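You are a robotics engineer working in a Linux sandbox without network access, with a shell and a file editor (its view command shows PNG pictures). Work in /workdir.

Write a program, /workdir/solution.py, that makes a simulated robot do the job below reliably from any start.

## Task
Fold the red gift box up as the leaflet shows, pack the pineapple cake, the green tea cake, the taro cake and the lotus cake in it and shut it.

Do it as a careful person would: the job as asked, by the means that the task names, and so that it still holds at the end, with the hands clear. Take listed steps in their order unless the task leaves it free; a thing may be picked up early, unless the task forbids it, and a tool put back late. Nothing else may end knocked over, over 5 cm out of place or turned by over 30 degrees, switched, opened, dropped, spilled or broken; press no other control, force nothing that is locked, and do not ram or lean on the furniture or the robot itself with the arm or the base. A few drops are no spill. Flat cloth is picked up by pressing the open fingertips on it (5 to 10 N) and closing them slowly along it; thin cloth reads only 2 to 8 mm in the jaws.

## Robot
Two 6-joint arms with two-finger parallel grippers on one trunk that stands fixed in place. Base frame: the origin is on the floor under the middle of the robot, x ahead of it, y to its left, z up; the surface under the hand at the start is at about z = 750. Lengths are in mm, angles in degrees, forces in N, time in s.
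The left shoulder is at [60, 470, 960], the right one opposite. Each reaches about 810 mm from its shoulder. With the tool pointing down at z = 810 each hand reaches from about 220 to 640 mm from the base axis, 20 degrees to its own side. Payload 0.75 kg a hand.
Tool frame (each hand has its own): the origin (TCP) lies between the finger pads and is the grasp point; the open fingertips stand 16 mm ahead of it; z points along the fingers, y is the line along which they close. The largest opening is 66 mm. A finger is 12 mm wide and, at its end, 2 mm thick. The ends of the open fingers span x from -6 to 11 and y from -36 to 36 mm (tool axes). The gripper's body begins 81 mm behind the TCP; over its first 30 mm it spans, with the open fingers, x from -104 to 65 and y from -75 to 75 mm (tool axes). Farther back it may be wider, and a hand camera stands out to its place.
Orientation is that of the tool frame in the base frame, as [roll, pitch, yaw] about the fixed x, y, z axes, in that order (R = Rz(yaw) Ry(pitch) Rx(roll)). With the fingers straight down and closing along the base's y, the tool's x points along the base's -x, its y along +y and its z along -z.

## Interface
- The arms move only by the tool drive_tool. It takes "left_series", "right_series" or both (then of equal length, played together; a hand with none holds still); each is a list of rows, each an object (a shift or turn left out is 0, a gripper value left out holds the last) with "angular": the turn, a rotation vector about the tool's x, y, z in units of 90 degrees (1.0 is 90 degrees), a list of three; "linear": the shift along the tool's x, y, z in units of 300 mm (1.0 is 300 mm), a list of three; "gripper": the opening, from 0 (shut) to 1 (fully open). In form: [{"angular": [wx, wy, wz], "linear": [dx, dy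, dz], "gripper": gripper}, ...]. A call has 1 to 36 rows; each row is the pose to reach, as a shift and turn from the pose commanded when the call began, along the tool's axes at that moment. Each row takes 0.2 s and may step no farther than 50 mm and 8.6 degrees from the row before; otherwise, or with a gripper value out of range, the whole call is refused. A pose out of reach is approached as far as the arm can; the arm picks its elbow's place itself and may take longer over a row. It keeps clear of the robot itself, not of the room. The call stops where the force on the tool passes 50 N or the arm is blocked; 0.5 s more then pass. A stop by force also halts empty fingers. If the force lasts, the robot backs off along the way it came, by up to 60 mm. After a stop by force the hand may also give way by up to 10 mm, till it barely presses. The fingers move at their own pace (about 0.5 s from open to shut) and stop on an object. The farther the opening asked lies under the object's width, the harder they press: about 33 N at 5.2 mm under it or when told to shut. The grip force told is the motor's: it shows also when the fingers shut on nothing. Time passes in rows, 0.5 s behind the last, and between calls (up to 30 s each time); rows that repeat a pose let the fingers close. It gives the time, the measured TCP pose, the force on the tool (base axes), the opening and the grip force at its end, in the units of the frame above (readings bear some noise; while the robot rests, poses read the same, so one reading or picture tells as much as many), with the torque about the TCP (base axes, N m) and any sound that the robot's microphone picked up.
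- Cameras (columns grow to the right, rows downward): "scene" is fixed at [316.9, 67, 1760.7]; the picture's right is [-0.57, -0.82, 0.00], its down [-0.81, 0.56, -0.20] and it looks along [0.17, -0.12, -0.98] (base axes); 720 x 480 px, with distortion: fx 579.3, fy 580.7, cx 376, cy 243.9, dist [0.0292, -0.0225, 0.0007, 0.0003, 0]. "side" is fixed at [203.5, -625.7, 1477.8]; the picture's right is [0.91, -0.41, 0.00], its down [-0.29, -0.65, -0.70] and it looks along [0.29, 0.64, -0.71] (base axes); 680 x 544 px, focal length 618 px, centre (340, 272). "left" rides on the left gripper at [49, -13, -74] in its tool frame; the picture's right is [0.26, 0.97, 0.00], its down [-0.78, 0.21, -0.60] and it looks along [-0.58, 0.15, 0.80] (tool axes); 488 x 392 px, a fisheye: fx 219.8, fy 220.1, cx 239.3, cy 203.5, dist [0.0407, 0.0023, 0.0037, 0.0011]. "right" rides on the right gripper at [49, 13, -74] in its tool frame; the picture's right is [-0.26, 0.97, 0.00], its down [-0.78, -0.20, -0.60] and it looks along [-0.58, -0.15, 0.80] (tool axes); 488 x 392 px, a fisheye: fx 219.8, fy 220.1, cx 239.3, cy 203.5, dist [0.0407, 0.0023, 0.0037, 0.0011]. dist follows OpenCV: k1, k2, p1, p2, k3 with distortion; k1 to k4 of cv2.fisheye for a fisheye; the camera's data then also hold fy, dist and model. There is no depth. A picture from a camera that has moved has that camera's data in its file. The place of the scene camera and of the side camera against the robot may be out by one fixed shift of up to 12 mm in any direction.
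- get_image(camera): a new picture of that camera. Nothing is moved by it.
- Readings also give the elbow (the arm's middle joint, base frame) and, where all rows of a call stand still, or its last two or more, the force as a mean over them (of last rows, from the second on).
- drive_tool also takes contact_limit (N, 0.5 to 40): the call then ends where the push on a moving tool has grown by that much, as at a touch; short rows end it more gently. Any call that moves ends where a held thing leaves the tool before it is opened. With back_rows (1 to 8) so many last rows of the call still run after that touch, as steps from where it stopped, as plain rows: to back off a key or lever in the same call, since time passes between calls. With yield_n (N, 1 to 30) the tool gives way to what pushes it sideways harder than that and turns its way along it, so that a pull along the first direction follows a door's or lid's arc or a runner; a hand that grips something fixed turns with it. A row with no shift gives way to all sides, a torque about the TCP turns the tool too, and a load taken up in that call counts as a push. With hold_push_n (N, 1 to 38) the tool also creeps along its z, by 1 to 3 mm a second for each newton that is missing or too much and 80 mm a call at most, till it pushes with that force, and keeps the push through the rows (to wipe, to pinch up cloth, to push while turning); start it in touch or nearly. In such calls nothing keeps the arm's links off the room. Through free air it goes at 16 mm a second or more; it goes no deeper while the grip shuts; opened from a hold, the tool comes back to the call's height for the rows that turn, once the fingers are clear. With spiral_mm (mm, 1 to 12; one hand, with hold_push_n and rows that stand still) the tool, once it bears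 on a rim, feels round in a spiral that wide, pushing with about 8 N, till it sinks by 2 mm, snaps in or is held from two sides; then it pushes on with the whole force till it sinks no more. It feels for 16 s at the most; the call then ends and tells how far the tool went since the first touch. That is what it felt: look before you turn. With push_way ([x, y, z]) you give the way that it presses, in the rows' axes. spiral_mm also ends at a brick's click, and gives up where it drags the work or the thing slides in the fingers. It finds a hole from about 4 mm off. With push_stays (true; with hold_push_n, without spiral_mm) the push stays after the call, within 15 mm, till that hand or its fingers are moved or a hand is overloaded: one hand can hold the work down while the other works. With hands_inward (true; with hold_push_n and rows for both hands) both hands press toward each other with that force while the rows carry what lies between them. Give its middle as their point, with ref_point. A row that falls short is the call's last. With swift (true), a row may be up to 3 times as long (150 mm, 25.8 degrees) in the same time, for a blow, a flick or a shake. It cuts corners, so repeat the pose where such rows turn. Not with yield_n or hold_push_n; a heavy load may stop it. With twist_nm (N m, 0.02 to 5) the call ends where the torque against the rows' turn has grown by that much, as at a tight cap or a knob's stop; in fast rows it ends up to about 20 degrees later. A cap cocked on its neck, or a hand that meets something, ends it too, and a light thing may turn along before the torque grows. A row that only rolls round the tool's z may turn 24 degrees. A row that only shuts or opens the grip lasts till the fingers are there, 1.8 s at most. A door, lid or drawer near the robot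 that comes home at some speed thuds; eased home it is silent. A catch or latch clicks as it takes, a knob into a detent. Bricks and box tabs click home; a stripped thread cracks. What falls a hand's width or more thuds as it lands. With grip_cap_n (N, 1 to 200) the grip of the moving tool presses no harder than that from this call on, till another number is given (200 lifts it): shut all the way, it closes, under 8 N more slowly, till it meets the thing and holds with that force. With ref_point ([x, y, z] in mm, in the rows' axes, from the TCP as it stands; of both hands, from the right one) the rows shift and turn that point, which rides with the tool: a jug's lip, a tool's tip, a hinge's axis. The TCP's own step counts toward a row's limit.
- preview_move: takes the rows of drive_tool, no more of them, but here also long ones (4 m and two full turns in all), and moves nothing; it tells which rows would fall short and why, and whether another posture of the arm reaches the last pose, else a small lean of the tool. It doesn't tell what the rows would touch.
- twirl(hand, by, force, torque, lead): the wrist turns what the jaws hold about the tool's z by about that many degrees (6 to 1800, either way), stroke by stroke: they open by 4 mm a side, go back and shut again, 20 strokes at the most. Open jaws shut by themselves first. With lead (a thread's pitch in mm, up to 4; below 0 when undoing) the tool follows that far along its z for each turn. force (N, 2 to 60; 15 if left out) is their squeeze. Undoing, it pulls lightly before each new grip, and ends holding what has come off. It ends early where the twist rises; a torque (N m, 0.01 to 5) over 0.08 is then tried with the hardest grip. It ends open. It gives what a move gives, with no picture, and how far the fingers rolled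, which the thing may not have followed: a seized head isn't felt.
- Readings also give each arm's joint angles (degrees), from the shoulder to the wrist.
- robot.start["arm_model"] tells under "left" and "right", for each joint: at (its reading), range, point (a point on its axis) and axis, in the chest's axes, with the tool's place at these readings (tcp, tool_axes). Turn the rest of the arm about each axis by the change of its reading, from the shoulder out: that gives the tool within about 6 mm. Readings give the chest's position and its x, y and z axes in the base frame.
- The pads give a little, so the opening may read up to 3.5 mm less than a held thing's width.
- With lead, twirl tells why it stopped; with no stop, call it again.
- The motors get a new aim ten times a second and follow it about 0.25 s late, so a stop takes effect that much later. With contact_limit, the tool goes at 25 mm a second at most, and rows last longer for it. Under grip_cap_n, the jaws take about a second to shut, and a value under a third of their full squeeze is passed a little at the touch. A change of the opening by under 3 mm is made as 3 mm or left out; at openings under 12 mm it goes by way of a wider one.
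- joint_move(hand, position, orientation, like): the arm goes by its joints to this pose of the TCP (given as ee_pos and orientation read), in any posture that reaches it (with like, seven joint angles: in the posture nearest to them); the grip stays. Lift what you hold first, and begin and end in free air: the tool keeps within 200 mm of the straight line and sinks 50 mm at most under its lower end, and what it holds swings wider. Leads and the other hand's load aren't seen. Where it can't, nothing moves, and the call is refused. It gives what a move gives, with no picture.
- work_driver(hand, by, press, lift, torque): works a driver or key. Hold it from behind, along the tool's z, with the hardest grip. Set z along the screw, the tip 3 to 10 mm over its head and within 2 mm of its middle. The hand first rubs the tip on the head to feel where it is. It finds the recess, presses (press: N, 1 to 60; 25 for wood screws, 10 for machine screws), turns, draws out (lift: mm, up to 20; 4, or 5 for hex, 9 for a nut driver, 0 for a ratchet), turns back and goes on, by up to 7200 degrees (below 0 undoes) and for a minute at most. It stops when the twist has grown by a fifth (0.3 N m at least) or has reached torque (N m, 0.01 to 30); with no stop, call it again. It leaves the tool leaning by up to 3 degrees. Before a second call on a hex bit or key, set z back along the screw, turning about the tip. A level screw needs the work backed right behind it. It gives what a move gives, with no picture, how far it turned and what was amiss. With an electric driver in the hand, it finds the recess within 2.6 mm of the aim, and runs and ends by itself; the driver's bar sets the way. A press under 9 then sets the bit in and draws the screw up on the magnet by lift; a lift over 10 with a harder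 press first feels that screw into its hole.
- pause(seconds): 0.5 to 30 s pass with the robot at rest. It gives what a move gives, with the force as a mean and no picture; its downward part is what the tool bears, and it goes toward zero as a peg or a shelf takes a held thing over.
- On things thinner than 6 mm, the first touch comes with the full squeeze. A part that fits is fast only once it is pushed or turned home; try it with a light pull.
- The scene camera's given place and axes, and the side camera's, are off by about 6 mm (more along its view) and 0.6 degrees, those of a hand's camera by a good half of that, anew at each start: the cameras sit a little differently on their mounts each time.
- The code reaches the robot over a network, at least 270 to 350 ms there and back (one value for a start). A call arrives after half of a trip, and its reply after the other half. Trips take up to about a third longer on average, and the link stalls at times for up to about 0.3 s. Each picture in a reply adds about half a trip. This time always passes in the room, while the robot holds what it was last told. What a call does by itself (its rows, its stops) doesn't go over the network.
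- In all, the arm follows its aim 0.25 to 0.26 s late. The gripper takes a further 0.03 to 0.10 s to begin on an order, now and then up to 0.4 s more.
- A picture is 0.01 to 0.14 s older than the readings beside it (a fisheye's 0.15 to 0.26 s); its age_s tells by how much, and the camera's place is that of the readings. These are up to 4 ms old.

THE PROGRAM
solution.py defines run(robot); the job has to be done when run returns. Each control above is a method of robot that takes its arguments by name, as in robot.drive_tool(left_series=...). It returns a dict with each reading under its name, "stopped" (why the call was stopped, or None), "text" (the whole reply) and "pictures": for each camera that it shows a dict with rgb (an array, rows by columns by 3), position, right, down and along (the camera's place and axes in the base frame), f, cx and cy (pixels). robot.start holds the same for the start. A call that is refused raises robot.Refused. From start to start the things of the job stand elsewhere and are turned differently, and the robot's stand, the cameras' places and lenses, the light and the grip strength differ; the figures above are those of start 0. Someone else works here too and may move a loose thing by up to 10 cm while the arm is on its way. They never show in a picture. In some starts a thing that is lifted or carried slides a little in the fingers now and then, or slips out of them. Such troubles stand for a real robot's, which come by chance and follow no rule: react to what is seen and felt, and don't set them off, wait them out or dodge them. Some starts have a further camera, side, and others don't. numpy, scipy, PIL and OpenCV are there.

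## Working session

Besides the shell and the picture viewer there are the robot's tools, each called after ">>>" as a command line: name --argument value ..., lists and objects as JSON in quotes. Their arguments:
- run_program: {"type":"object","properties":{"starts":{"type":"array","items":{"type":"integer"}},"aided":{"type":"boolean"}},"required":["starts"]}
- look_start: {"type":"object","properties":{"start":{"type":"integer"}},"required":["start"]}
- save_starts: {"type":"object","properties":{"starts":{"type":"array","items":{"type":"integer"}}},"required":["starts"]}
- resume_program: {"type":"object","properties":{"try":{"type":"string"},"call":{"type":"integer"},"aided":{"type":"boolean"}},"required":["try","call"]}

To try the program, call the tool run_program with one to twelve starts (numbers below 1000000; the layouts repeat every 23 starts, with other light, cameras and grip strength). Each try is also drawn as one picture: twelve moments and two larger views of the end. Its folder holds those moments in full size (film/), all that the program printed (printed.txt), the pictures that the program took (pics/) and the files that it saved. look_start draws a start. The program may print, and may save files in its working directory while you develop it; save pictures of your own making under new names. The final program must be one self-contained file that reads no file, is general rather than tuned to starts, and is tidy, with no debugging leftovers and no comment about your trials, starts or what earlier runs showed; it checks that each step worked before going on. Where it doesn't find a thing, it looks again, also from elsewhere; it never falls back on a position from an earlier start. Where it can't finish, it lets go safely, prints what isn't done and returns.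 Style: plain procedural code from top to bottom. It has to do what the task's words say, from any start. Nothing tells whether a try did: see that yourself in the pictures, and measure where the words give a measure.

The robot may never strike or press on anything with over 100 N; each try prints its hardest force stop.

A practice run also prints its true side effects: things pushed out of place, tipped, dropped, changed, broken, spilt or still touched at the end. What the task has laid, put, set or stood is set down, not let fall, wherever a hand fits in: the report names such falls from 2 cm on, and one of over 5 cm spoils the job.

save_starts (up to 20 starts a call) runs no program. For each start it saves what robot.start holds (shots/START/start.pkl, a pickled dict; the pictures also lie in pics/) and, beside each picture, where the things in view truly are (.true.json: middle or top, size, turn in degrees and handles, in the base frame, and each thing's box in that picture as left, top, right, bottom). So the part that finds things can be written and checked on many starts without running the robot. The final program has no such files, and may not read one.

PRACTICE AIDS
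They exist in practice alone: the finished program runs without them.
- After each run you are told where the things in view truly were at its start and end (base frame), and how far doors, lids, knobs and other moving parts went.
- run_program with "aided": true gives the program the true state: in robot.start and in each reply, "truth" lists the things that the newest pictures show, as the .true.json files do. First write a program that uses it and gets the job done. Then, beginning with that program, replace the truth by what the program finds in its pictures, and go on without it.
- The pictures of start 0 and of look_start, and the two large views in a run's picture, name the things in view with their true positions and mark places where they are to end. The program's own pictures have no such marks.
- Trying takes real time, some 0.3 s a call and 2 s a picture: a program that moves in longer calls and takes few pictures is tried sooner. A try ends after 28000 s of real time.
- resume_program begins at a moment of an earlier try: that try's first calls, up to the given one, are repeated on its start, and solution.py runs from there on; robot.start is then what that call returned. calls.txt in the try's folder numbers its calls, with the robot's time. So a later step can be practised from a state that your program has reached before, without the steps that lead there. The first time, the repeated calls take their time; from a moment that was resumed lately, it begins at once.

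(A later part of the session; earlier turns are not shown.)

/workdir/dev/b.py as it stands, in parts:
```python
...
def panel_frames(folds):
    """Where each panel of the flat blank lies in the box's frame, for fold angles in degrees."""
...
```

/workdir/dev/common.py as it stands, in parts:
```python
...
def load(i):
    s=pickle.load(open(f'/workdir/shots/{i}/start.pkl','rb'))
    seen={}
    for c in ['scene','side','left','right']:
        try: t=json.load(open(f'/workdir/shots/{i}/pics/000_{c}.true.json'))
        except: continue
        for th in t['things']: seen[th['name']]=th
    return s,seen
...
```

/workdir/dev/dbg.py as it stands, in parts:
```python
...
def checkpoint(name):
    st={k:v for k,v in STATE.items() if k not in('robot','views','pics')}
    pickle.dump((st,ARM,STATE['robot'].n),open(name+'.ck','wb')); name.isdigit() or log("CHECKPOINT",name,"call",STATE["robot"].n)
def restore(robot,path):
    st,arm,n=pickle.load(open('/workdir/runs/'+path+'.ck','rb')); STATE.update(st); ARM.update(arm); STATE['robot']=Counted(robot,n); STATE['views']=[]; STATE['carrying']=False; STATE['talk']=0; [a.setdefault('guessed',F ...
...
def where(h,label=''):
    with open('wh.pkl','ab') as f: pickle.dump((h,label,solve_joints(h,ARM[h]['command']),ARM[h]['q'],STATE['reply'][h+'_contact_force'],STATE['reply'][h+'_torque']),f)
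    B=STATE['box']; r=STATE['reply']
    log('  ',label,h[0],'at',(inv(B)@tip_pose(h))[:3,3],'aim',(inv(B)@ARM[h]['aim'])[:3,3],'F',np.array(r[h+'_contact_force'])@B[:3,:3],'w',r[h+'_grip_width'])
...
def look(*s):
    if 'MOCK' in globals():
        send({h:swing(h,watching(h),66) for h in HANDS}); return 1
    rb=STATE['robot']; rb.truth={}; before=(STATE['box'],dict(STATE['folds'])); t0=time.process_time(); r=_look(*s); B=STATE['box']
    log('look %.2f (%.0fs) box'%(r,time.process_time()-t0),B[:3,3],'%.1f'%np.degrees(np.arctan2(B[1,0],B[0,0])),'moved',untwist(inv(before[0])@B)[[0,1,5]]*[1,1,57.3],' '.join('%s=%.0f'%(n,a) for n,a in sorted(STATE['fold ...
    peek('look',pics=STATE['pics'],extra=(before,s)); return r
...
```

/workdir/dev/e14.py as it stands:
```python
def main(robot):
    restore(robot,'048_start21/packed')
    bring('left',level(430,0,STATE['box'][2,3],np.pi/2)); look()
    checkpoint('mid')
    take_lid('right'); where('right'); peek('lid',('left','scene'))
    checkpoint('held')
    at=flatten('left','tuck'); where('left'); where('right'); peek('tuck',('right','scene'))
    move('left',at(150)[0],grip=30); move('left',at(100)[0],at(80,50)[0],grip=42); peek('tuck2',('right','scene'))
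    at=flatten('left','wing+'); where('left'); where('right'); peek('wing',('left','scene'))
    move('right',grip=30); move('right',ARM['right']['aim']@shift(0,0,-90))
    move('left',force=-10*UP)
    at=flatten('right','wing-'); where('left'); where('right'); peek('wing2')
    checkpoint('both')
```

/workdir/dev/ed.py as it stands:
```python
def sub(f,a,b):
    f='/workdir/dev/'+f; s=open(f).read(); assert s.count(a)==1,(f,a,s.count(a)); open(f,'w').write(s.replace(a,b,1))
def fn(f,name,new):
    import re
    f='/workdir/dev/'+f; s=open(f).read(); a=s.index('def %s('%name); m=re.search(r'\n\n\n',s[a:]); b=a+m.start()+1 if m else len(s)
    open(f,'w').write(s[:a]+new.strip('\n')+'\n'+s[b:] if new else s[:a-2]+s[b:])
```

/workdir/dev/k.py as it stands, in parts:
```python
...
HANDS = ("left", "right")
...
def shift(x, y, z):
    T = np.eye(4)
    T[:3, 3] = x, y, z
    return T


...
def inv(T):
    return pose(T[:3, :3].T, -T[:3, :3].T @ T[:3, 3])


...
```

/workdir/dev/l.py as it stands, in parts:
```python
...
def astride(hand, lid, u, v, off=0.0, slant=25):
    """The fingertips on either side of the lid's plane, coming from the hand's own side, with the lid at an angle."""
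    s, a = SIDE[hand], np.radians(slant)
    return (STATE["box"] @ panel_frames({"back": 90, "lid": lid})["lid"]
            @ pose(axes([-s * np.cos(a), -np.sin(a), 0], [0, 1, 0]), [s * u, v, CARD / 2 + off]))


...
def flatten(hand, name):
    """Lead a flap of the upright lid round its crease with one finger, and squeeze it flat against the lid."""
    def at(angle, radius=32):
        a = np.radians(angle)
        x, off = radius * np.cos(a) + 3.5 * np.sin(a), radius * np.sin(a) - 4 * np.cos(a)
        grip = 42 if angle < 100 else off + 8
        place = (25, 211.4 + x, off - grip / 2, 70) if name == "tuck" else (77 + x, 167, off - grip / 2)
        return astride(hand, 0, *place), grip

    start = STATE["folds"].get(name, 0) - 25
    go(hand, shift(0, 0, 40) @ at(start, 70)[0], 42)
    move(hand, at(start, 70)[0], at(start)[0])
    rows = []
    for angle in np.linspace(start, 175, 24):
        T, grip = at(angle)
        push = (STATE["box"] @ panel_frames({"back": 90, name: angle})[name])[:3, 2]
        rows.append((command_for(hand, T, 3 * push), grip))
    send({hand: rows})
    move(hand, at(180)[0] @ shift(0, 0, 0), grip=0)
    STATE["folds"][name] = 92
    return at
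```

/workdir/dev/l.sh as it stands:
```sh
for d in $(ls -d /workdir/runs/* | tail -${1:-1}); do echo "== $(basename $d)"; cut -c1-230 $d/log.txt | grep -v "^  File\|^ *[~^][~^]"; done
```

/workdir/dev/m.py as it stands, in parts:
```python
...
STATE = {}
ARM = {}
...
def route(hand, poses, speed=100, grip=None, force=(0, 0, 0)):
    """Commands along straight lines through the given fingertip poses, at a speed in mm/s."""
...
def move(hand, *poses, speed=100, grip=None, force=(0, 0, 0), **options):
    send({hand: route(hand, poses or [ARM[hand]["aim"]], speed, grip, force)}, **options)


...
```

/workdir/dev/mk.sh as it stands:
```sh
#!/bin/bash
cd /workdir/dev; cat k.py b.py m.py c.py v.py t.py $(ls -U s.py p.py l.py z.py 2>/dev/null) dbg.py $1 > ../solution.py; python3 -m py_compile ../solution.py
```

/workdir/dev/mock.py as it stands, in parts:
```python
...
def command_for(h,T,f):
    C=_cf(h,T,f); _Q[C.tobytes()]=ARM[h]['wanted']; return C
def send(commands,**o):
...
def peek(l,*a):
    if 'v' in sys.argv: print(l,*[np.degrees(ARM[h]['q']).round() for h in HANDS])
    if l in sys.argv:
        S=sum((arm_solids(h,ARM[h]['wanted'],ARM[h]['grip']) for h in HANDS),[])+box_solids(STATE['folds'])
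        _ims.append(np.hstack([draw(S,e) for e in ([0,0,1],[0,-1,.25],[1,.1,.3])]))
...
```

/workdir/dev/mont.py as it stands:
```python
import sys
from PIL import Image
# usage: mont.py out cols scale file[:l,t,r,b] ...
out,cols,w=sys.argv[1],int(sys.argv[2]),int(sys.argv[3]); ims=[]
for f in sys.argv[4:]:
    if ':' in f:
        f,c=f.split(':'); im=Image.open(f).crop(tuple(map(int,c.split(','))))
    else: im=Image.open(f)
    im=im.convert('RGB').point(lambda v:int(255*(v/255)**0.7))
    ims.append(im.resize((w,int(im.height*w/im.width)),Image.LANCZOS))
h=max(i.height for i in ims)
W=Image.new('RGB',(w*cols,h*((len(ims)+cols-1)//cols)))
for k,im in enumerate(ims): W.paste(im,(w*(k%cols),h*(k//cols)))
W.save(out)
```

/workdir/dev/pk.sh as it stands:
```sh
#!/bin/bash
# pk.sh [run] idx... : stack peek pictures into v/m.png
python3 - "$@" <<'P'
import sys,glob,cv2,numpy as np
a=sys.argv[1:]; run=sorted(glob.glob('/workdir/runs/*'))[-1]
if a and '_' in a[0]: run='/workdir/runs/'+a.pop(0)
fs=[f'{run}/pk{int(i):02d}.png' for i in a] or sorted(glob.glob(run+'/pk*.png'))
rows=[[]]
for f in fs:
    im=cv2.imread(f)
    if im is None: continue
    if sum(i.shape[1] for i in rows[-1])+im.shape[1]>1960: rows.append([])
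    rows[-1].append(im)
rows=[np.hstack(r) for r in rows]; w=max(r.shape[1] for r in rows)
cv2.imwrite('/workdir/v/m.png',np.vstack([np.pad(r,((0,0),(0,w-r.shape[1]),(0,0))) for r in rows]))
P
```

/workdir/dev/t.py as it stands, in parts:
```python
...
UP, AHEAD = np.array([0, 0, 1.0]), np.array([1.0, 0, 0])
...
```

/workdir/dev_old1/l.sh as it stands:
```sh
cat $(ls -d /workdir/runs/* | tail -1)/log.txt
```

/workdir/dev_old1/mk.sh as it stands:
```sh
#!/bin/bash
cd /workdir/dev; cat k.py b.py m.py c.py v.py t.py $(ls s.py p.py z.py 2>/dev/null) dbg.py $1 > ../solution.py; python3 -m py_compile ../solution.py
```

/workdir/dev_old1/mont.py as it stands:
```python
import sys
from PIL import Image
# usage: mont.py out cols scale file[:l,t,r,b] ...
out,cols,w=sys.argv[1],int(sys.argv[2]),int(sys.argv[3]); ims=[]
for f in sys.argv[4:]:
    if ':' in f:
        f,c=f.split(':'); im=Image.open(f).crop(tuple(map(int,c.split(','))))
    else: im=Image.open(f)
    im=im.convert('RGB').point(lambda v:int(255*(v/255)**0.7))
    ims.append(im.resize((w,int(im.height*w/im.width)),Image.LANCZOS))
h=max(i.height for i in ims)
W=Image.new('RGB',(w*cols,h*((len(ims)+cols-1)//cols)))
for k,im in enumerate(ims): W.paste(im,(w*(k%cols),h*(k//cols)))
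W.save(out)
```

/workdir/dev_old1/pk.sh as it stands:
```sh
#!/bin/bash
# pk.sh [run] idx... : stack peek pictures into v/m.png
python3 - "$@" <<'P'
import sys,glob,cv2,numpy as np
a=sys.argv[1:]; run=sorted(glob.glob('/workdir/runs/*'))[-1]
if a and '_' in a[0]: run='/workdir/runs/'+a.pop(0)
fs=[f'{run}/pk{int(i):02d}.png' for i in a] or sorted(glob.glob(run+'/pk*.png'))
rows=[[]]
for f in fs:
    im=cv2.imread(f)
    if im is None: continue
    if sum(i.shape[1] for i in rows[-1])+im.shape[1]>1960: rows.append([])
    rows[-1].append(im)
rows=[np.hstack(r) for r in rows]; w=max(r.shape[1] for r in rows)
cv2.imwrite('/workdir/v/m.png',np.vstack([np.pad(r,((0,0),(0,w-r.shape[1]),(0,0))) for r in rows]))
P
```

View /workdir/v/mock.png

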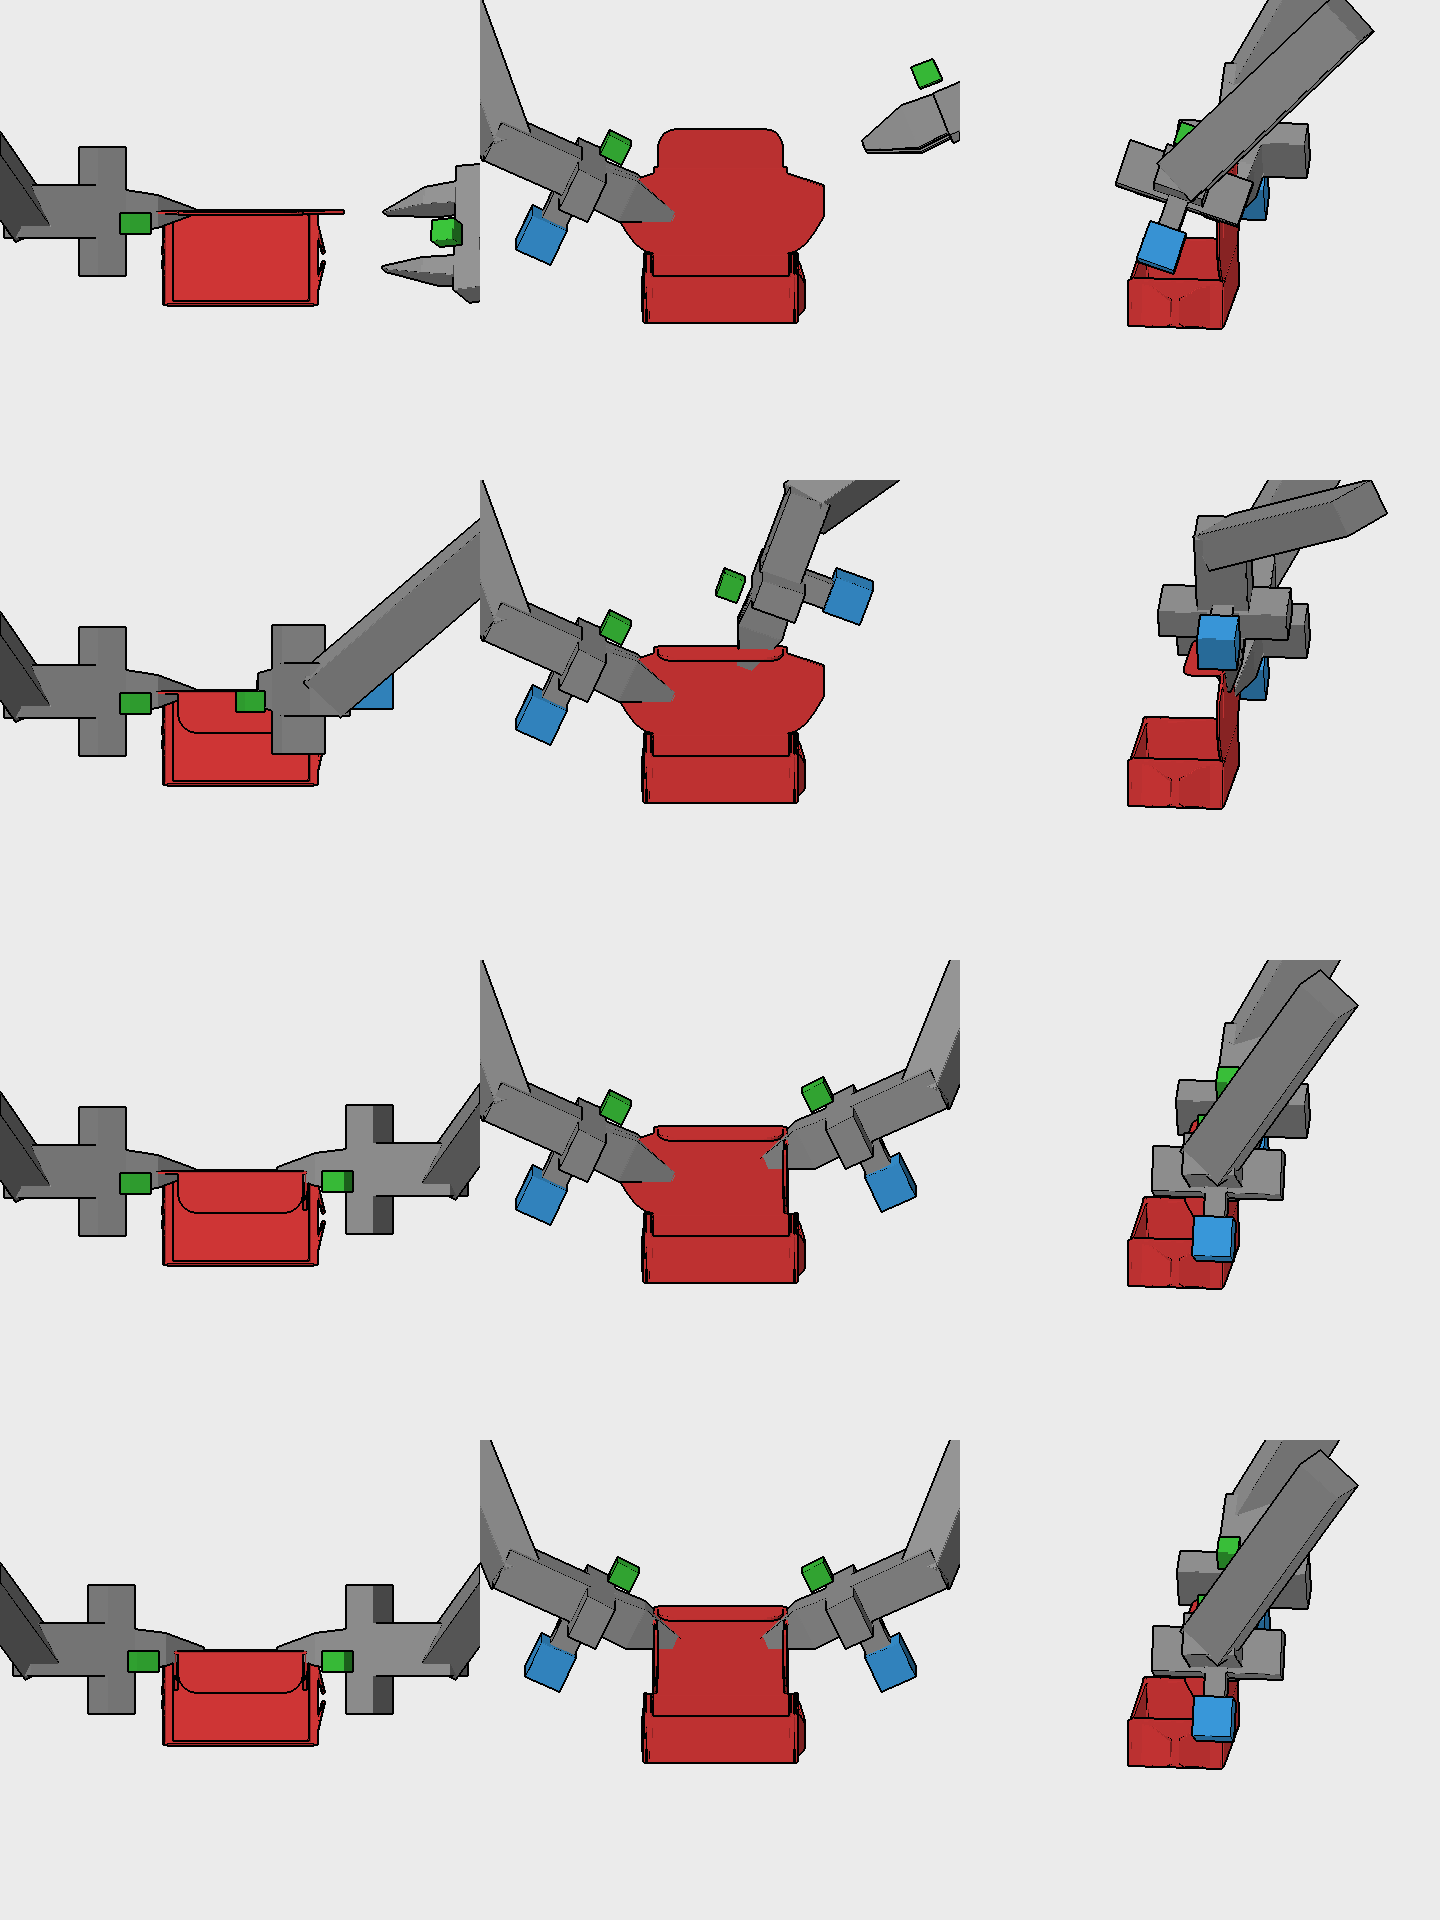

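```bash
cd /workdir/dev; python3 - <<'E'
from ed import *
sub('l.py',"""    move(hand, at(180)[0] @ shift(0, 0, 0), grip=0)
    STATE["folds"][name] = 92
    return at
""","""    move(hand, at(180)[0], grip=0)
    STATE["folds"][name] = 92


def slip_off(hand, grip):
    \"\"\"Open the inner finger, so that a squeezed flap springs back, and draw the hand off the lid.\"\"\"
    inward = (STATE["box"] @ panel_frames({"back": 90, "lid": STATE["folds"]["lid"]})["lid"])[:3, 2]
    T = ARM[hand]["aim"]
    send({hand: [(command_for(hand, shift(*(inward * max(0, width - 12) / 2)) @ T, np.zeros(3)), width) for width in np.linspace(12, grip, 5)]})
    move(hand, ARM[hand]["aim"] @ shift(0, 0, -75), speed=60)
""")
sub('l.py',"""        grip = 42 if angle < 100 else off + 8
""","""        grip = 42 if angle < 100 else off + np.interp(angle, [160, 180], [8, 1])
""")
sub('e14.py',"move('left',at(150)[0],grip=30); move('left',at(100)[0],at(80,50)[0],grip=42);","slip_off('left',42);")
E
./mk.sh e14.py; python3 mock.py
```

```text
mock ok
```

>>> resume_program --try "048_start21" --call 573 --aided true

```text
start 21: the program ran to its end; ended at 1115 s after 34 calls; force stops 1, the hardest at 50 N; side effects: gift box lid is still touched; gift box flap is still touched; gift box right dust is still touched; picture: runs/049_start21/film.png
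truly, at the start (base frame, mm): red gift box middle [356.0, 37.0, 748.0], turned -89.0 degrees; pineapple cake middle [311.0, 292.0, 757.0], turned -75.0 degrees; red gift box inside top [360.0, 37.0, 749.0], turned -89.0 degrees; green tea cake middle [508.0, 267.0, 757.0], turned 103.0 degrees; taro cake middle [426.0, -216.0, 757.0], turned -149.0 degrees; lotus cake middle [440.0, -312.0, 757.0], turned -125.0 degrees; red gift box right inner wall middle [360.0, -137.0, 748.0], turned to 0.0 degrees (shut 90.0, open 0.0); red gift box right wall top middle [359.0, -108.0, 748.0], turned to 0.0 degrees (shut 90.0, open 0.0); red gift box right outer wall middle [359.0, -78.0, 748.0], turned to -0.0 degrees (shut 90.0, open 0.0); red gift box right front ear middle [280.0, -73.0, 748.0], turned to -0.0 degrees (shut 90.0, open 0.0); red gift box right back ear middle [438.0, -70.0, 748.0], turned to 0.0 degrees (shut 90.0, open 0.0); red gift box front wall middle [276.0, 35.0, 748.0], turned to 0.0 degrees (shut 90.0, open 0.0); red gift box left front ear middle [275.0, 144.0, 748.0], turned to -0.0 degrees (shut 90.0, open 0.0); red gift box left outer wall middle [354.0, 152.0, 748.0], turned to -0.0 degrees (shut 90.0, open 0.0); red gift box left wall top middle [353.0, 182.0, 748.0], turned to 0.0 degrees (shut 90.0, open 0.0); red gift box left inner wall middle [353.0, 211.0, 748.0], turned to 0.0 degrees (shut 90.0, open 0.0)
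truly, at the end (base frame, mm): red gift box middle [393.0, 35.0, 748.0], turned 97.0 degrees; pineapple cake middle [417.0, 65.0, 761.0], turned -84.0 degrees; red gift box inside top [389.0, 35.0, 750.0], turned 97.0 degrees; green tea cake middle [376.0, 62.0, 761.0], turned 96.0 degrees; taro cake middle [418.0, -4.0, 761.0], turned -82.0 degrees; lotus cake middle [438.0, -311.0, 757.0], turned -119.0 degrees; red gift box left lid wing middle [350.0, -68.0, 854.0], turned to 0.7 degrees (shut 90.0, open 0.0); red gift box right lid wing middle [327.0, 123.0, 855.0], turned to 2.7 degrees (shut 90.0, open 0.0); red gift box lid middle [338.0, 28.0, 854.0], turned to -2.7 degrees (shut 90.0, open 0.0); red gift box tuck flap middle [351.0, 29.0, 888.0], turned to 142.8 degrees (shut 90.0, open 0.0); red gift box left wall top middle [404.0, -49.0, 801.0], turned to 93.0 degrees (shut 90.0, open 0.0); red gift box right wall top middle [382.0, 120.0, 802.0], turned to 83.5 degrees (shut 90.0, open 0.0); red gift box left inner wall middle [403.0, -45.0, 774.0], turned to 86.2 degrees (shut 90.0, open 0.0); red gift box left outer wall middle [404.0, -53.0, 774.0], turned to 89.5 degrees (shut 90.0, open 0.0); red gift box right back ear middle [352.0, 116.0, 774.0], turned to 89.5 degrees (shut 90.0, open 0.0); red gift box back wall middle [340.0, 28.0, 775.0], turned to 90.6 degrees (shut 90.0, open 0.0)
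truly, parts that move: red gift box right inner wall turns from 90 (shut) to 0 (open) degrees: 0 at the start, 0 to 99.2 on the way, 95.7 at the end; red gift box right wall top turns from 90 (shut) to 0 (open) degrees: 0 at the start, 0 to 88.2 on the way, 83.5 at the end; red gift box right outer wall turns from 90 (shut) to 0 (open) degrees: -0 at the start, -0 to 90 on the way, 89.5 at the end; red gift box right front ear turns from 90 (shut) to 0 (open) degrees: -0 at the start, -0 to -0 on the way, -0 at the end; red gift box right back ear turns from 90 (shut) to 0 (open) degrees: 0 at the start, 0 to 89.5 on the way, 89.5 at the end; red gift box front wall turns from 90 (shut) to 0 (open) degrees: 0 at the start, 0 to 89.5 on the way, 89.5 at the end; red gift box left front ear turns from 90 (shut) to 0 (open) degrees: -0 at the start, -0 to -0 on the way, -0 at the end; red gift box left outer wall turns from 90 (shut) to 0 (open) degrees: -0 at the start, -0 to 89.5 on the way, 89.5 at the end
EXC
```

```bash
cd /workdir; dev/l.sh | head -60; dev/pk.sh 1 2 3 4 5
```

```text
== 049_start21
look 0.61 (0s) box [432.9   1.3 746.5] 90.1 moved [ 1.3 -2.9  0.1] back=90 bear+=79 bear-=86 fear+=78 fear-=85 front=92 inner+=90 inner-=90 lid=-45 outer+=90 outer-=91 top+=90 top-=90
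#0 look: inner+=96 inner-=86 lid=-45 outer+=90 outer-=90 top+=84 top-=93 | box 431 5 748 91 t0
CHECKPOINT mid call 589
    r at [-56.5  55.   95.6] aim [-55.   54.   99.5] F [-3.3  2.6 14.7] w 1.9
#1 lid: back=91 front=89 lid=-1 | box 430 6 748 91 t0
CHECKPOINT held call 595
    l at [ 24.1  51.5 127.3] aim [ 25.   52.5 126.9] F [-2.8 -4.8  4.7] w 6.5
    r at [-56.2  54.5  95.5] aim [-55.   54.   99.5] F [-2.8  0.7 14.9] w 1.9
#2 tuck: bear+=90 tuck=172 | box 431 6 748 91 t0
#3 tuck2: tuck=119 | box 409 25 749 94 t1
   ! 606 stopped in row 4 (left hand): the held thing left the tool; the commanded pose is now the measured one
   ! 607 stops so far: 1, the hardest at 50 N
   ! 607 stopped in row 5 (left hand): the force on the tool passed its limit at 50 N (the readings are from after the stop); the commanded pose is now the measured one
Traceback (most recent call last):
<run_path>.Trouble: stopped in row 5 (left hand): the force on the tool passed its limit at 50 N (the readings are from after the stop); the commanded pose is now the measured one
[ WARN:0@0.028] global loadsave.cpp:275 findDecoder imread_('/workdir/runs/049_start21/pk04.png'): can't open/read file: check file path/integrity
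[ WARN:0@0.028] global loadsave.cpp:275 findDecoder imread_('/workdir/runs/049_start21/pk05.png'): can't open/read file: check file path/integrity
```

View /workdir/v/m.png

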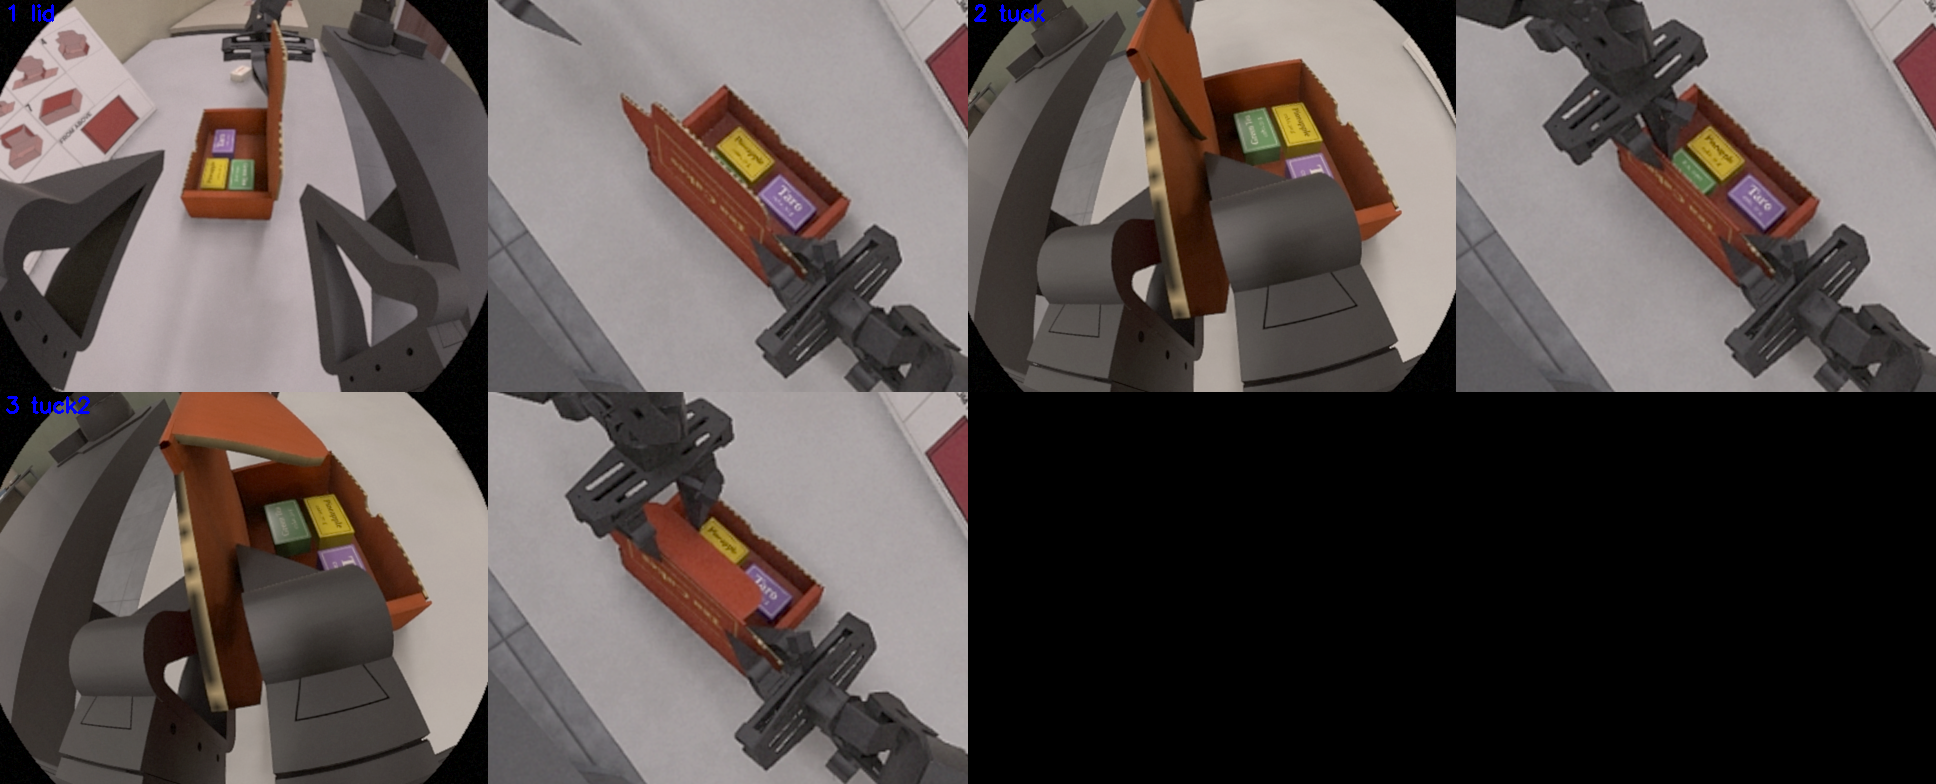

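```bash
cd /workdir; sed -n '478,500p' runs/048_start21/calls.txt | cut -c1-200; tail -14 runs/049_start21/calls.txt | cut -c1-200; python3 - <<'P'
import pickle
for i in range(6):
    T=pickle.load(open(f'/workdir/runs/048_start21/pk{i:02d}.pkl','rb'))[1]
    print(i,{n:(t['centre'],t['yaw']) for n,t in T.items() if 'cake' in n})
for i in range(4):
    T=pickle.load(open(f'/workdir/runs/049_start21/pk{i:02d}.pkl','rb'))[1]
    print(i,{n:(t['centre'],t['yaw']) for n,t in T.items() if 'cake' in n})
P
```

```text
478 887.5 s get_image
479 891.4 s drive_tool
480 893.8 s drive_tool
481 894.1 s get_image
482 896.2 s drive_tool
483 898.2 s drive_tool
484 900.5 s drive_tool
485 902.4 s drive_tool
486 906.4 s drive_tool
487 908.5 s drive_tool
488 909.7 s drive_tool
489 910.9 s drive_tool
490 912.1 s drive_tool
491 914.3 s drive_tool
492 915.6 s drive_tool
493 917.4 s drive_tool
494 920.8 s drive_tool
495 923.8 s drive_tool
496 927.4 s drive_tool
497 927.7 s get_image
498 928.2 s get_image
499 928.6 s get_image
500 929.1 s get_image
594 1090.3 s get_image
595 1090.7 s get_image
596 1094.6 s drive_tool
597 1096.6 s drive_tool
598 1102.3 s drive_tool
599 1103.5 s drive_tool
600 1103.8 s get_image
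601 1104.3 s get_image
602 1107.3 s drive_tool
603 1110.0 s drive_tool
604 1110.8 s get_image
605 1111.2 s get_image
606 1113.5 s drive_tool
607 1115.1 s drive_tool
0 {'pineapple cake': ([334.0, 336.0, 757.0], -75.0), 'green tea cake': ([454.0, 339.0, 757.0], 103.0), 'taro cake': ([343.0, -369.0, 757.0], -148.0), 'lotus cake': ([440.0, -312.0, 757.0], -125.0)}
1 {'pineapple cake': ([334.0, 336.0, 757.0], -75.0), 'green tea cake': ([454.0, 339.0, 757.0], 103.0), 'taro cake': ([436.0, -72.0, 760.0], -90.0), 'lotus cake': ([440.0, -312.0, 757.0], -125.0)}
2 {'pineapple cake': ([334.0, 336.0, 757.0], -75.0), 'green tea cake': ([454.0, 339.0, 757.0], 103.0), 'taro cake': ([435.0, -74.0, 760.0], -90.0), 'lotus cake': ([393.0, -76.0, 760.0], -89.0)}
3 {'pineapple cake': ([334.0, 336.0, 757.0], -75.0), 'green tea cake': ([454.0, 339.0, 757.0], 103.0), 'taro cake': ([377.0, 16.0, 760.0], -91.0), 'lotus cake': ([334.0, 15.0, 760.0], -90.0)}
4 {'pineapple cake': ([378.0, 84.0, 760.0], -90.0), 'green tea cake': ([454.0, 339.0, 757.0], 103.0), 'taro cake': ([377.0, 18.0, 760.0], -90.0), 'lotus cake': ([334.0, 17.0, 760.0], -89.0)}
5 {'pineapple cake': ([378.0, 86.0, 760.0], -90.0), 'green tea cake': ([339.0, 87.0, 760.0], 90.0), 'taro cake': ([377.0, 20.0, 760.0], -90.0), 'lotus cake': ([334.0, 19.0, 760.0], -89.0)}
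0 {'pineapple cake': ([455.0, 32.0, 760.0], -91.0), 'green tea cake': ([416.0, 34.0, 760.0], 90.0), 'taro cake': ([450.0, -36.0, 760.0], -89.0), 'lotus cake': ([438.0, -311.0, 757.0], -119.0)}
1 {'pineapple cake': ([454.0, 33.0, 760.0], -90.0), 'green tea cake': ([415.0, 35.0, 760.0], 90.0), 'taro cake': ([448.0, -35.0, 760.0], -89.0), 'lotus cake': ([438.0, -311.0, 757.0], -119.0)}
2 {'pineapple cake': ([457.0, 32.0, 760.0], -91.0), 'green tea cake': ([417.0, 34.0, 760.0], 90.0), 'taro cake': ([450.0, -35.0, 760.0], -89.0), 'lotus cake': ([438.0, -311.0, 757.0], -119.0)}
3 {'pineapple cake': ([435.0, 53.0, 762.0], -88.0), 'green tea cake': ([394.0, 52.0, 762.0], 93.0), 'taro cake': ([432.0, -15.0, 761.0], -86.0), 'lotus cake': ([438.0, -311.0, 757.0], -119.0)}
```

```bash
cd /workdir; python3 - <<'P'
import pickle,numpy as np
np.set_printoptions(suppress=True,precision=2,linewidth=200)
for i in (2,3):
    pics,T,S,H,_=pickle.load(open(f'/workdir/runs/049_start21/pk{i:02d}.pkl','rb'))
    for h,(P,q,g) in H.items():
        M=np.linalg.inv(S['box'])@P; print(i,h,M[:3,3],M[:3,2],np.degrees(q),g)
P
ls runs/049_start21/ runs/049_start21/film; python3 - <<'P'
import cv2,numpy as np,glob
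fs=sorted(glob.glob('/workdir/runs/049_start21/film/*'))
print([cv2.imread(f).shape for f in fs][-3:])
P
```

```text
2 left [ 24.14  51.46 127.3 ] [-0.36  0.01 -0.93] [ 47.63  31.86  79.23  18.18  57.04 129.9 ] 0
2 right [-56.2   54.46  95.45] [ 0.91  0.01 -0.42] [ 35.74  33.88 111.17 101.07  49.44  40.8 ] 0
3 left [ 41.96  58.07 138.27] [-0.28  0.09 -0.96] [ 46.62  32.25  75.28  17.    67.59 130.8 ] 42.0
3 right [-41.13  72.91  96.9 ] [ 0.91  0.05 -0.41] [ 38.37  33.91 111.09 101.57  49.65  40.3 ] 0
runs/049_start21/:
calls.txt
film
film.png
held.ck
log.txt
mid.ck
pics
pk00.pkl
pk00.png
pk01.pkl
pk01.png
pk02.pkl
pk02.png
pk03.pkl
pk03.png
printed.txt
solution.py
wh.pkl

runs/049_start21/film:
00_820s.png
01_864s.png
02_910s.png
03_960s.png
04_1012s.png
05_1066s.png
06_1066s.png
07_1081s.png
08_1091s.png
09_1104s.png
10_1111s.png
11_1115s.png
[(400, 640, 3), (400, 640, 3), (400, 640, 3)]
```

```bash
cd /workdir; python3 dev/mont.py v/m.png 3 640 runs/049_start21/film/{09,10,11}*
```

```text
(no output)
```

View /workdir/v/m.png

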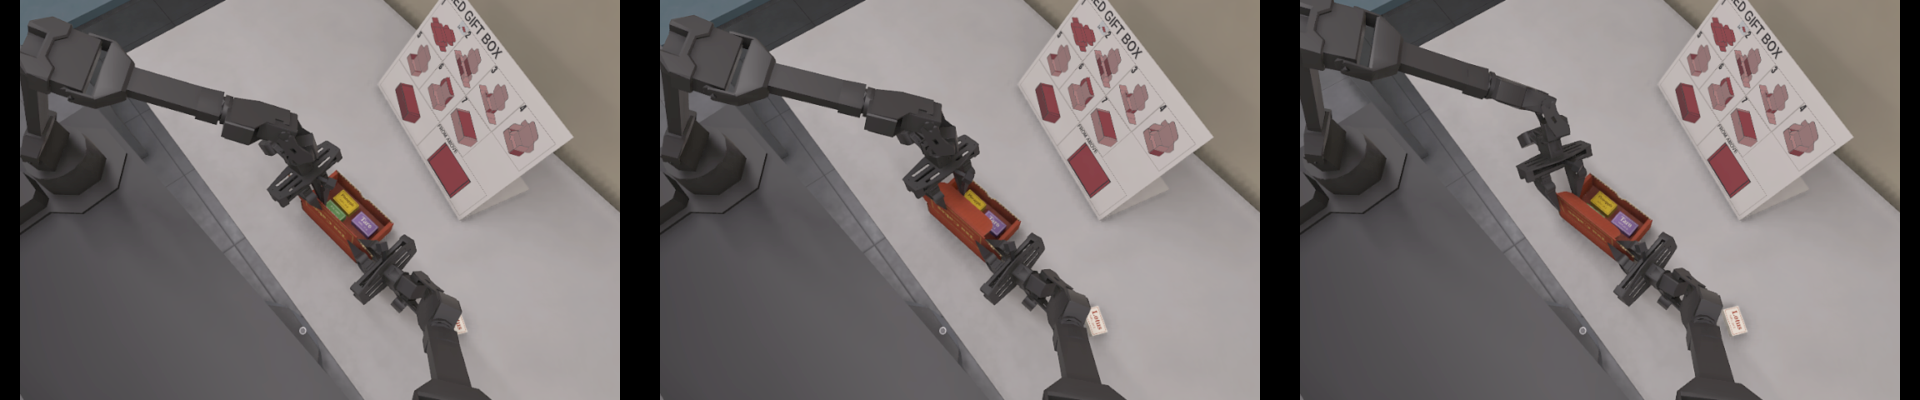

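```bash
cd /workdir/dev
cat > e14.py <<'E'
def main(robot):
    restore(robot,'049_start21/held')
    flatten('left','tuck'); where('left'); where('right'); peek('tuck',('right','scene'))
    slip_off('left',22); where('left'); peek('tuck2',('right','scene'))
    flatten('left','wing+'); where('left'); where('right'); peek('wing',('left','scene'))
    move('right',grip=30); move('right',ARM['right']['aim']@shift(0,0,-90))
    move('left',force=-10*UP)
    flatten('right','wing-'); where('left'); where('right'); peek('wing2',('right','scene'))
    checkpoint('both')
    for lid in (30,62,52):
        send({h:route(h,[astride(h,a,45,167,1.5) for a in np.linspace(STATE['folds']['lid'],lid,5)],60,force=-4*UP) for h in HANDS}); STATE['folds']['lid']=lid
        where('left'); where('right'); peek('swing',('right','scene'))
    checkpoint('swung')
    slip_off('left',18); where('left'); peek('off',('left','scene'))
    slip_off('right',18); where('right'); peek('off',('right','scene'))
    look('lid','tuck','wing+','wing-')
    checkpoint('free')
E
./mk.sh e14.py; python3 mock.py v
```

```text
tuck [ 48.  32.  79.  17.  57. 131.] [ 36.  33. 111. 101.  49.  41.]
tuck2 [ 46.  25.  77.  16.  67. 131.] [ 36.  33. 111. 101.  49.  41.]
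wing [ 35.  31. 110. 102.  52.  42.] [ 36.  33. 111. 101.  49.  41.]
wing2 [ 35.  31. 110. 102.  52.  42.] [ 37.  32. 110. 100.  47.  45.]
swing [29. 42. 93. 86. 66. 81.] [32. 42. 93. 84. 62. 84.]
  WARN ['main:1523'] {'table left': (22, 'bar', '8/8'), 'table right': (22, 'bar', '8/8')}
swing [ 26.  57.  75.  85.  82. 113.] [ 28.  57.  75.  83.  78. 115.]
swing [ 27.  52.  81.  84.  77. 103.] [ 29.  53.  80.  82.  73. 106.]
off [ 18.  50.  82.  78.  84. 104.] [ 29.  53.  80.  82.  73. 106.]
off [ 18.  50.  82.  78.  84. 104.] [ 21.  50.  82.  76.  79. 106.]
mock ok
```

>>> resume_program --try "049_start21" --call 595 --aided true

```text
start 21: the program ran to its end; ended at 1166 s after 47 calls; force stops 0; side effects: lotus cake was let fall 3 cm into its place; picture: runs/050_start21/film.png
truly, at the start (base frame, mm): red gift box middle [356.0, 37.0, 748.0], turned -89.0 degrees; pineapple cake middle [311.0, 292.0, 757.0], turned -75.0 degrees; red gift box inside top [360.0, 37.0, 749.0], turned -89.0 degrees; green tea cake middle [508.0, 267.0, 757.0], turned 103.0 degrees; taro cake middle [426.0, -216.0, 757.0], turned -149.0 degrees; lotus cake middle [440.0, -312.0, 757.0], turned -125.0 degrees; red gift box right inner wall middle [360.0, -137.0, 748.0], turned to 0.0 degrees (shut 90.0, open 0.0); red gift box right wall top middle [359.0, -108.0, 748.0], turned to 0.0 degrees (shut 90.0, open 0.0); red gift box right outer wall middle [359.0, -78.0, 748.0], turned to -0.0 degrees (shut 90.0, open 0.0); red gift box right front ear middle [280.0, -73.0, 748.0], turned to -0.0 degrees (shut 90.0, open 0.0); red gift box right back ear middle [438.0, -70.0, 748.0], turned to 0.0 degrees (shut 90.0, open 0.0); red gift box front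 wall middle [276.0, 35.0, 748.0], turned to 0.0 degrees (shut 90.0, open 0.0); red gift box left front ear middle [275.0, 144.0, 748.0], turned to -0.0 degrees (shut 90.0, open 0.0); red gift box left outer wall middle [354.0, 152.0, 748.0], turned to -0.0 degrees (shut 90.0, open 0.0); red gift box left wall top middle [353.0, 182.0, 748.0], turned to 0.0 degrees (shut 90.0, open 0.0); red gift box left inner wall middle [353.0, 211.0, 748.0], turned to 0.0 degrees (shut 90.0, open 0.0)
truly, at the end (base frame, mm): red gift box middle [460.0, -59.0, 748.0], turned 108.0 degrees; pineapple cake middle [478.0, -26.0, 760.0], turned -74.0 degrees; red gift box inside top [456.0, -61.0, 749.0], turned 108.0 degrees; green tea cake middle [439.0, -36.0, 760.0], turned 107.0 degrees; taro cake middle [491.0, -93.0, 760.0], turned -72.0 degrees; lotus cake middle [438.0, -311.0, 757.0], turned -119.0 degrees; red gift box left lid wing middle [452.0, -138.0, 853.0], turned to 103.4 degrees (shut 90.0, open 0.0); red gift box tuck flap middle [437.0, -67.0, 900.0], turned to 98.1 degrees (shut 90.0, open 0.0); red gift box lid middle [412.0, -75.0, 853.0], turned to 4.3 degrees (shut 90.0, open 0.0); red gift box left wall top middle [485.0, -141.0, 801.0], turned to 93.0 degrees (shut 90.0, open 0.0); red gift box left outer wall middle [486.0, -144.0, 775.0], turned to 89.5 degrees (shut 90.0, open 0.0); red gift box left inner wall middle [484.0, -137.0, 774.0], turned to 86.2 degrees (shut 90.0, open 0.0); red gift box back wall middle [408.0, -76.0, 774.0], turned to 90.1 degrees (shut 90.0, open 0.0); red gift box right lid wing middle [408.0, 0.0, 853.0], turned to 103.3 degrees (shut 90.0, open 0.0); red gift box right wall top middle [434.0, 22.0, 801.0], turned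 to 83.5 degrees (shut 90.0, open 0.0); red gift box right outer wall middle [433.0, 25.0, 775.0], turned to 89.5 degrees (shut 90.0, open 0.0)
truly, parts that move: red gift box right inner wall turns from 90 (shut) to 0 (open) degrees: 0 at the start, 0 to 95.7 on the way, 95.7 at the end; red gift box right wall top turns from 90 (shut) to 0 (open) degrees: 0 at the start, 0 to 85.8 on the way, 83.5 at the end; red gift box right outer wall turns from 90 (shut) to 0 (open) degrees: -0 at the start, -0 to 90 on the way, 89.5 at the end; red gift box right front ear turns from 90 (shut) to 0 (open) degrees: -0 at the start, -0 to 89.5 on the way, 89.5 at the end; red gift box right back ear turns from 90 (shut) to 0 (open) degrees: 0 at the start, 0 to 89.5 on the way, 89.5 at the end; red gift box front wall turns from 90 (shut) to 0 (open) degrees: 0 at the start, 0 to 89.5 on the way, 89.5 at the end; red gift box left front ear turns from 90 (shut) to 0 (open) degrees: -0 at the start, -0 to 89.5 on the way, 89.5 at the end; red gift box left outer wall turns from 90 (shut) to 0 (open) degrees: -0 at the start, -0 to 89.6 on the way, 89.5 at the end
```

```bash
cd /workdir; dev/l.sh | head -60; dev/pk.sh 1 3 7 8 9
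```

```text
== 050_start21
    l at [ 23.8  51.3 127.6] aim [ 25.   52.5 126.9] F [-3.9 -6.5  6.5] w 6.5
    r at [-56.4  54.4  95.3] aim [-55.   54.   99.5] F [-3.4  1.6 16.3] w 1.9
#0 tuck: back=90 bear+=90 inner-=86 outer-=90 top+=84 top-=93 tuck=172 | box 432 5 748 90 t0
    l at [ 49.6  50.7 191.5] aim [ 50.7  47.5 197.4] F [-1.3 -0.7 -2.9] w 21.6
#1 tuck2: front=90 tuck=99 | box 431 7 748 91 t0
    l at [ 49.1  51.7 107.8] aim [ 45.   52.5 114.5] F [ 5.3 -0.7  0.2] w 6.0
    r at [-56.3  54.   95.3] aim [-55.   54.   99.5] F [-2.1  0.5 15.8] w 1.9
#2 wing: inner+=96 wing+=172 | box 431 6 748 91 t0
    l at [ 44.4  55.7 107.9] aim [ 45.   52.5 114.5] F [-1.8 -1.9  8.9] w 5.8
    r at [-46.6  58.  104.5] aim [-45.   52.5 114.5] F [-5.3  3.6  3.3] w 7.2
#3 wing2: wing-=172 | box 426 0 748 89 t0
CHECKPOINT both call 620
    l at [44.5 26.6 98.4] aim [ 45.   22.7 105.7] F [2.2 5.1 6.8] w 6.0
    r at [-46.3  29.1  95.7] aim [-45.   22.7 105.7] F [-3.8  4.   5.8] w 6.7
#4 swing: fear-=90 lid=30 outer+=90 | box 428 1 748 90 t0
    l at [45.6  3.3 77.7] aim [45.   0.3 81.3] F [5.6 6.3 9.7] w 6.0
    r at [-45.4   7.2  75.9] aim [-45.    0.3  81.3] F [-7.7  9.6 14.9] w 6.7
#5 swing: lid=61 | box 432 2 748 90 t0
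    l at [46.2  7.2 84.3] aim [45.   5.8 90.3] F [-3.8 -6.8  0.6] w 6.0
    r at [-45.2  11.1  82.3] aim [-45.    5.8  90.3] F [ 2.8 -5.3  2.3] w 6.7
#6 swing: fear+=90 lid=52 | box 433 2 748 90 t0
CHECKPOINT swung call 629
    l at [110.9 -15.3 100. ] aim [113.  -21.  107.4] F [-2.9 -6.8 -5.1] w 18.0
#7 off: wing+=103 | box 432 3 748 90 t0
    r at [-113.7  -14.8   95.8] aim [-113.   -21.   107.4] F [ 2.7 -5.7 -4.7] w 16.3
#8 off: lid=27 wing-=170 | box 461 -59 748 109 t0
look 0.61 (1s) box [460.2 -64.  746.5] 106.9 moved [-65.3 -27.2  16.8] back=89 bear+=80 bear-=84 fear+=80 fear-=83 front=91 inner+=90 inner-=91 lid=6 outer+=89 outer-=91 top+=90 top-=90 tuck=98 wing+=95 wing-=101
#9 look: lid=4 wing-=103 | box 460 -59 748 108 t0
CHECKPOINT free call 642
```

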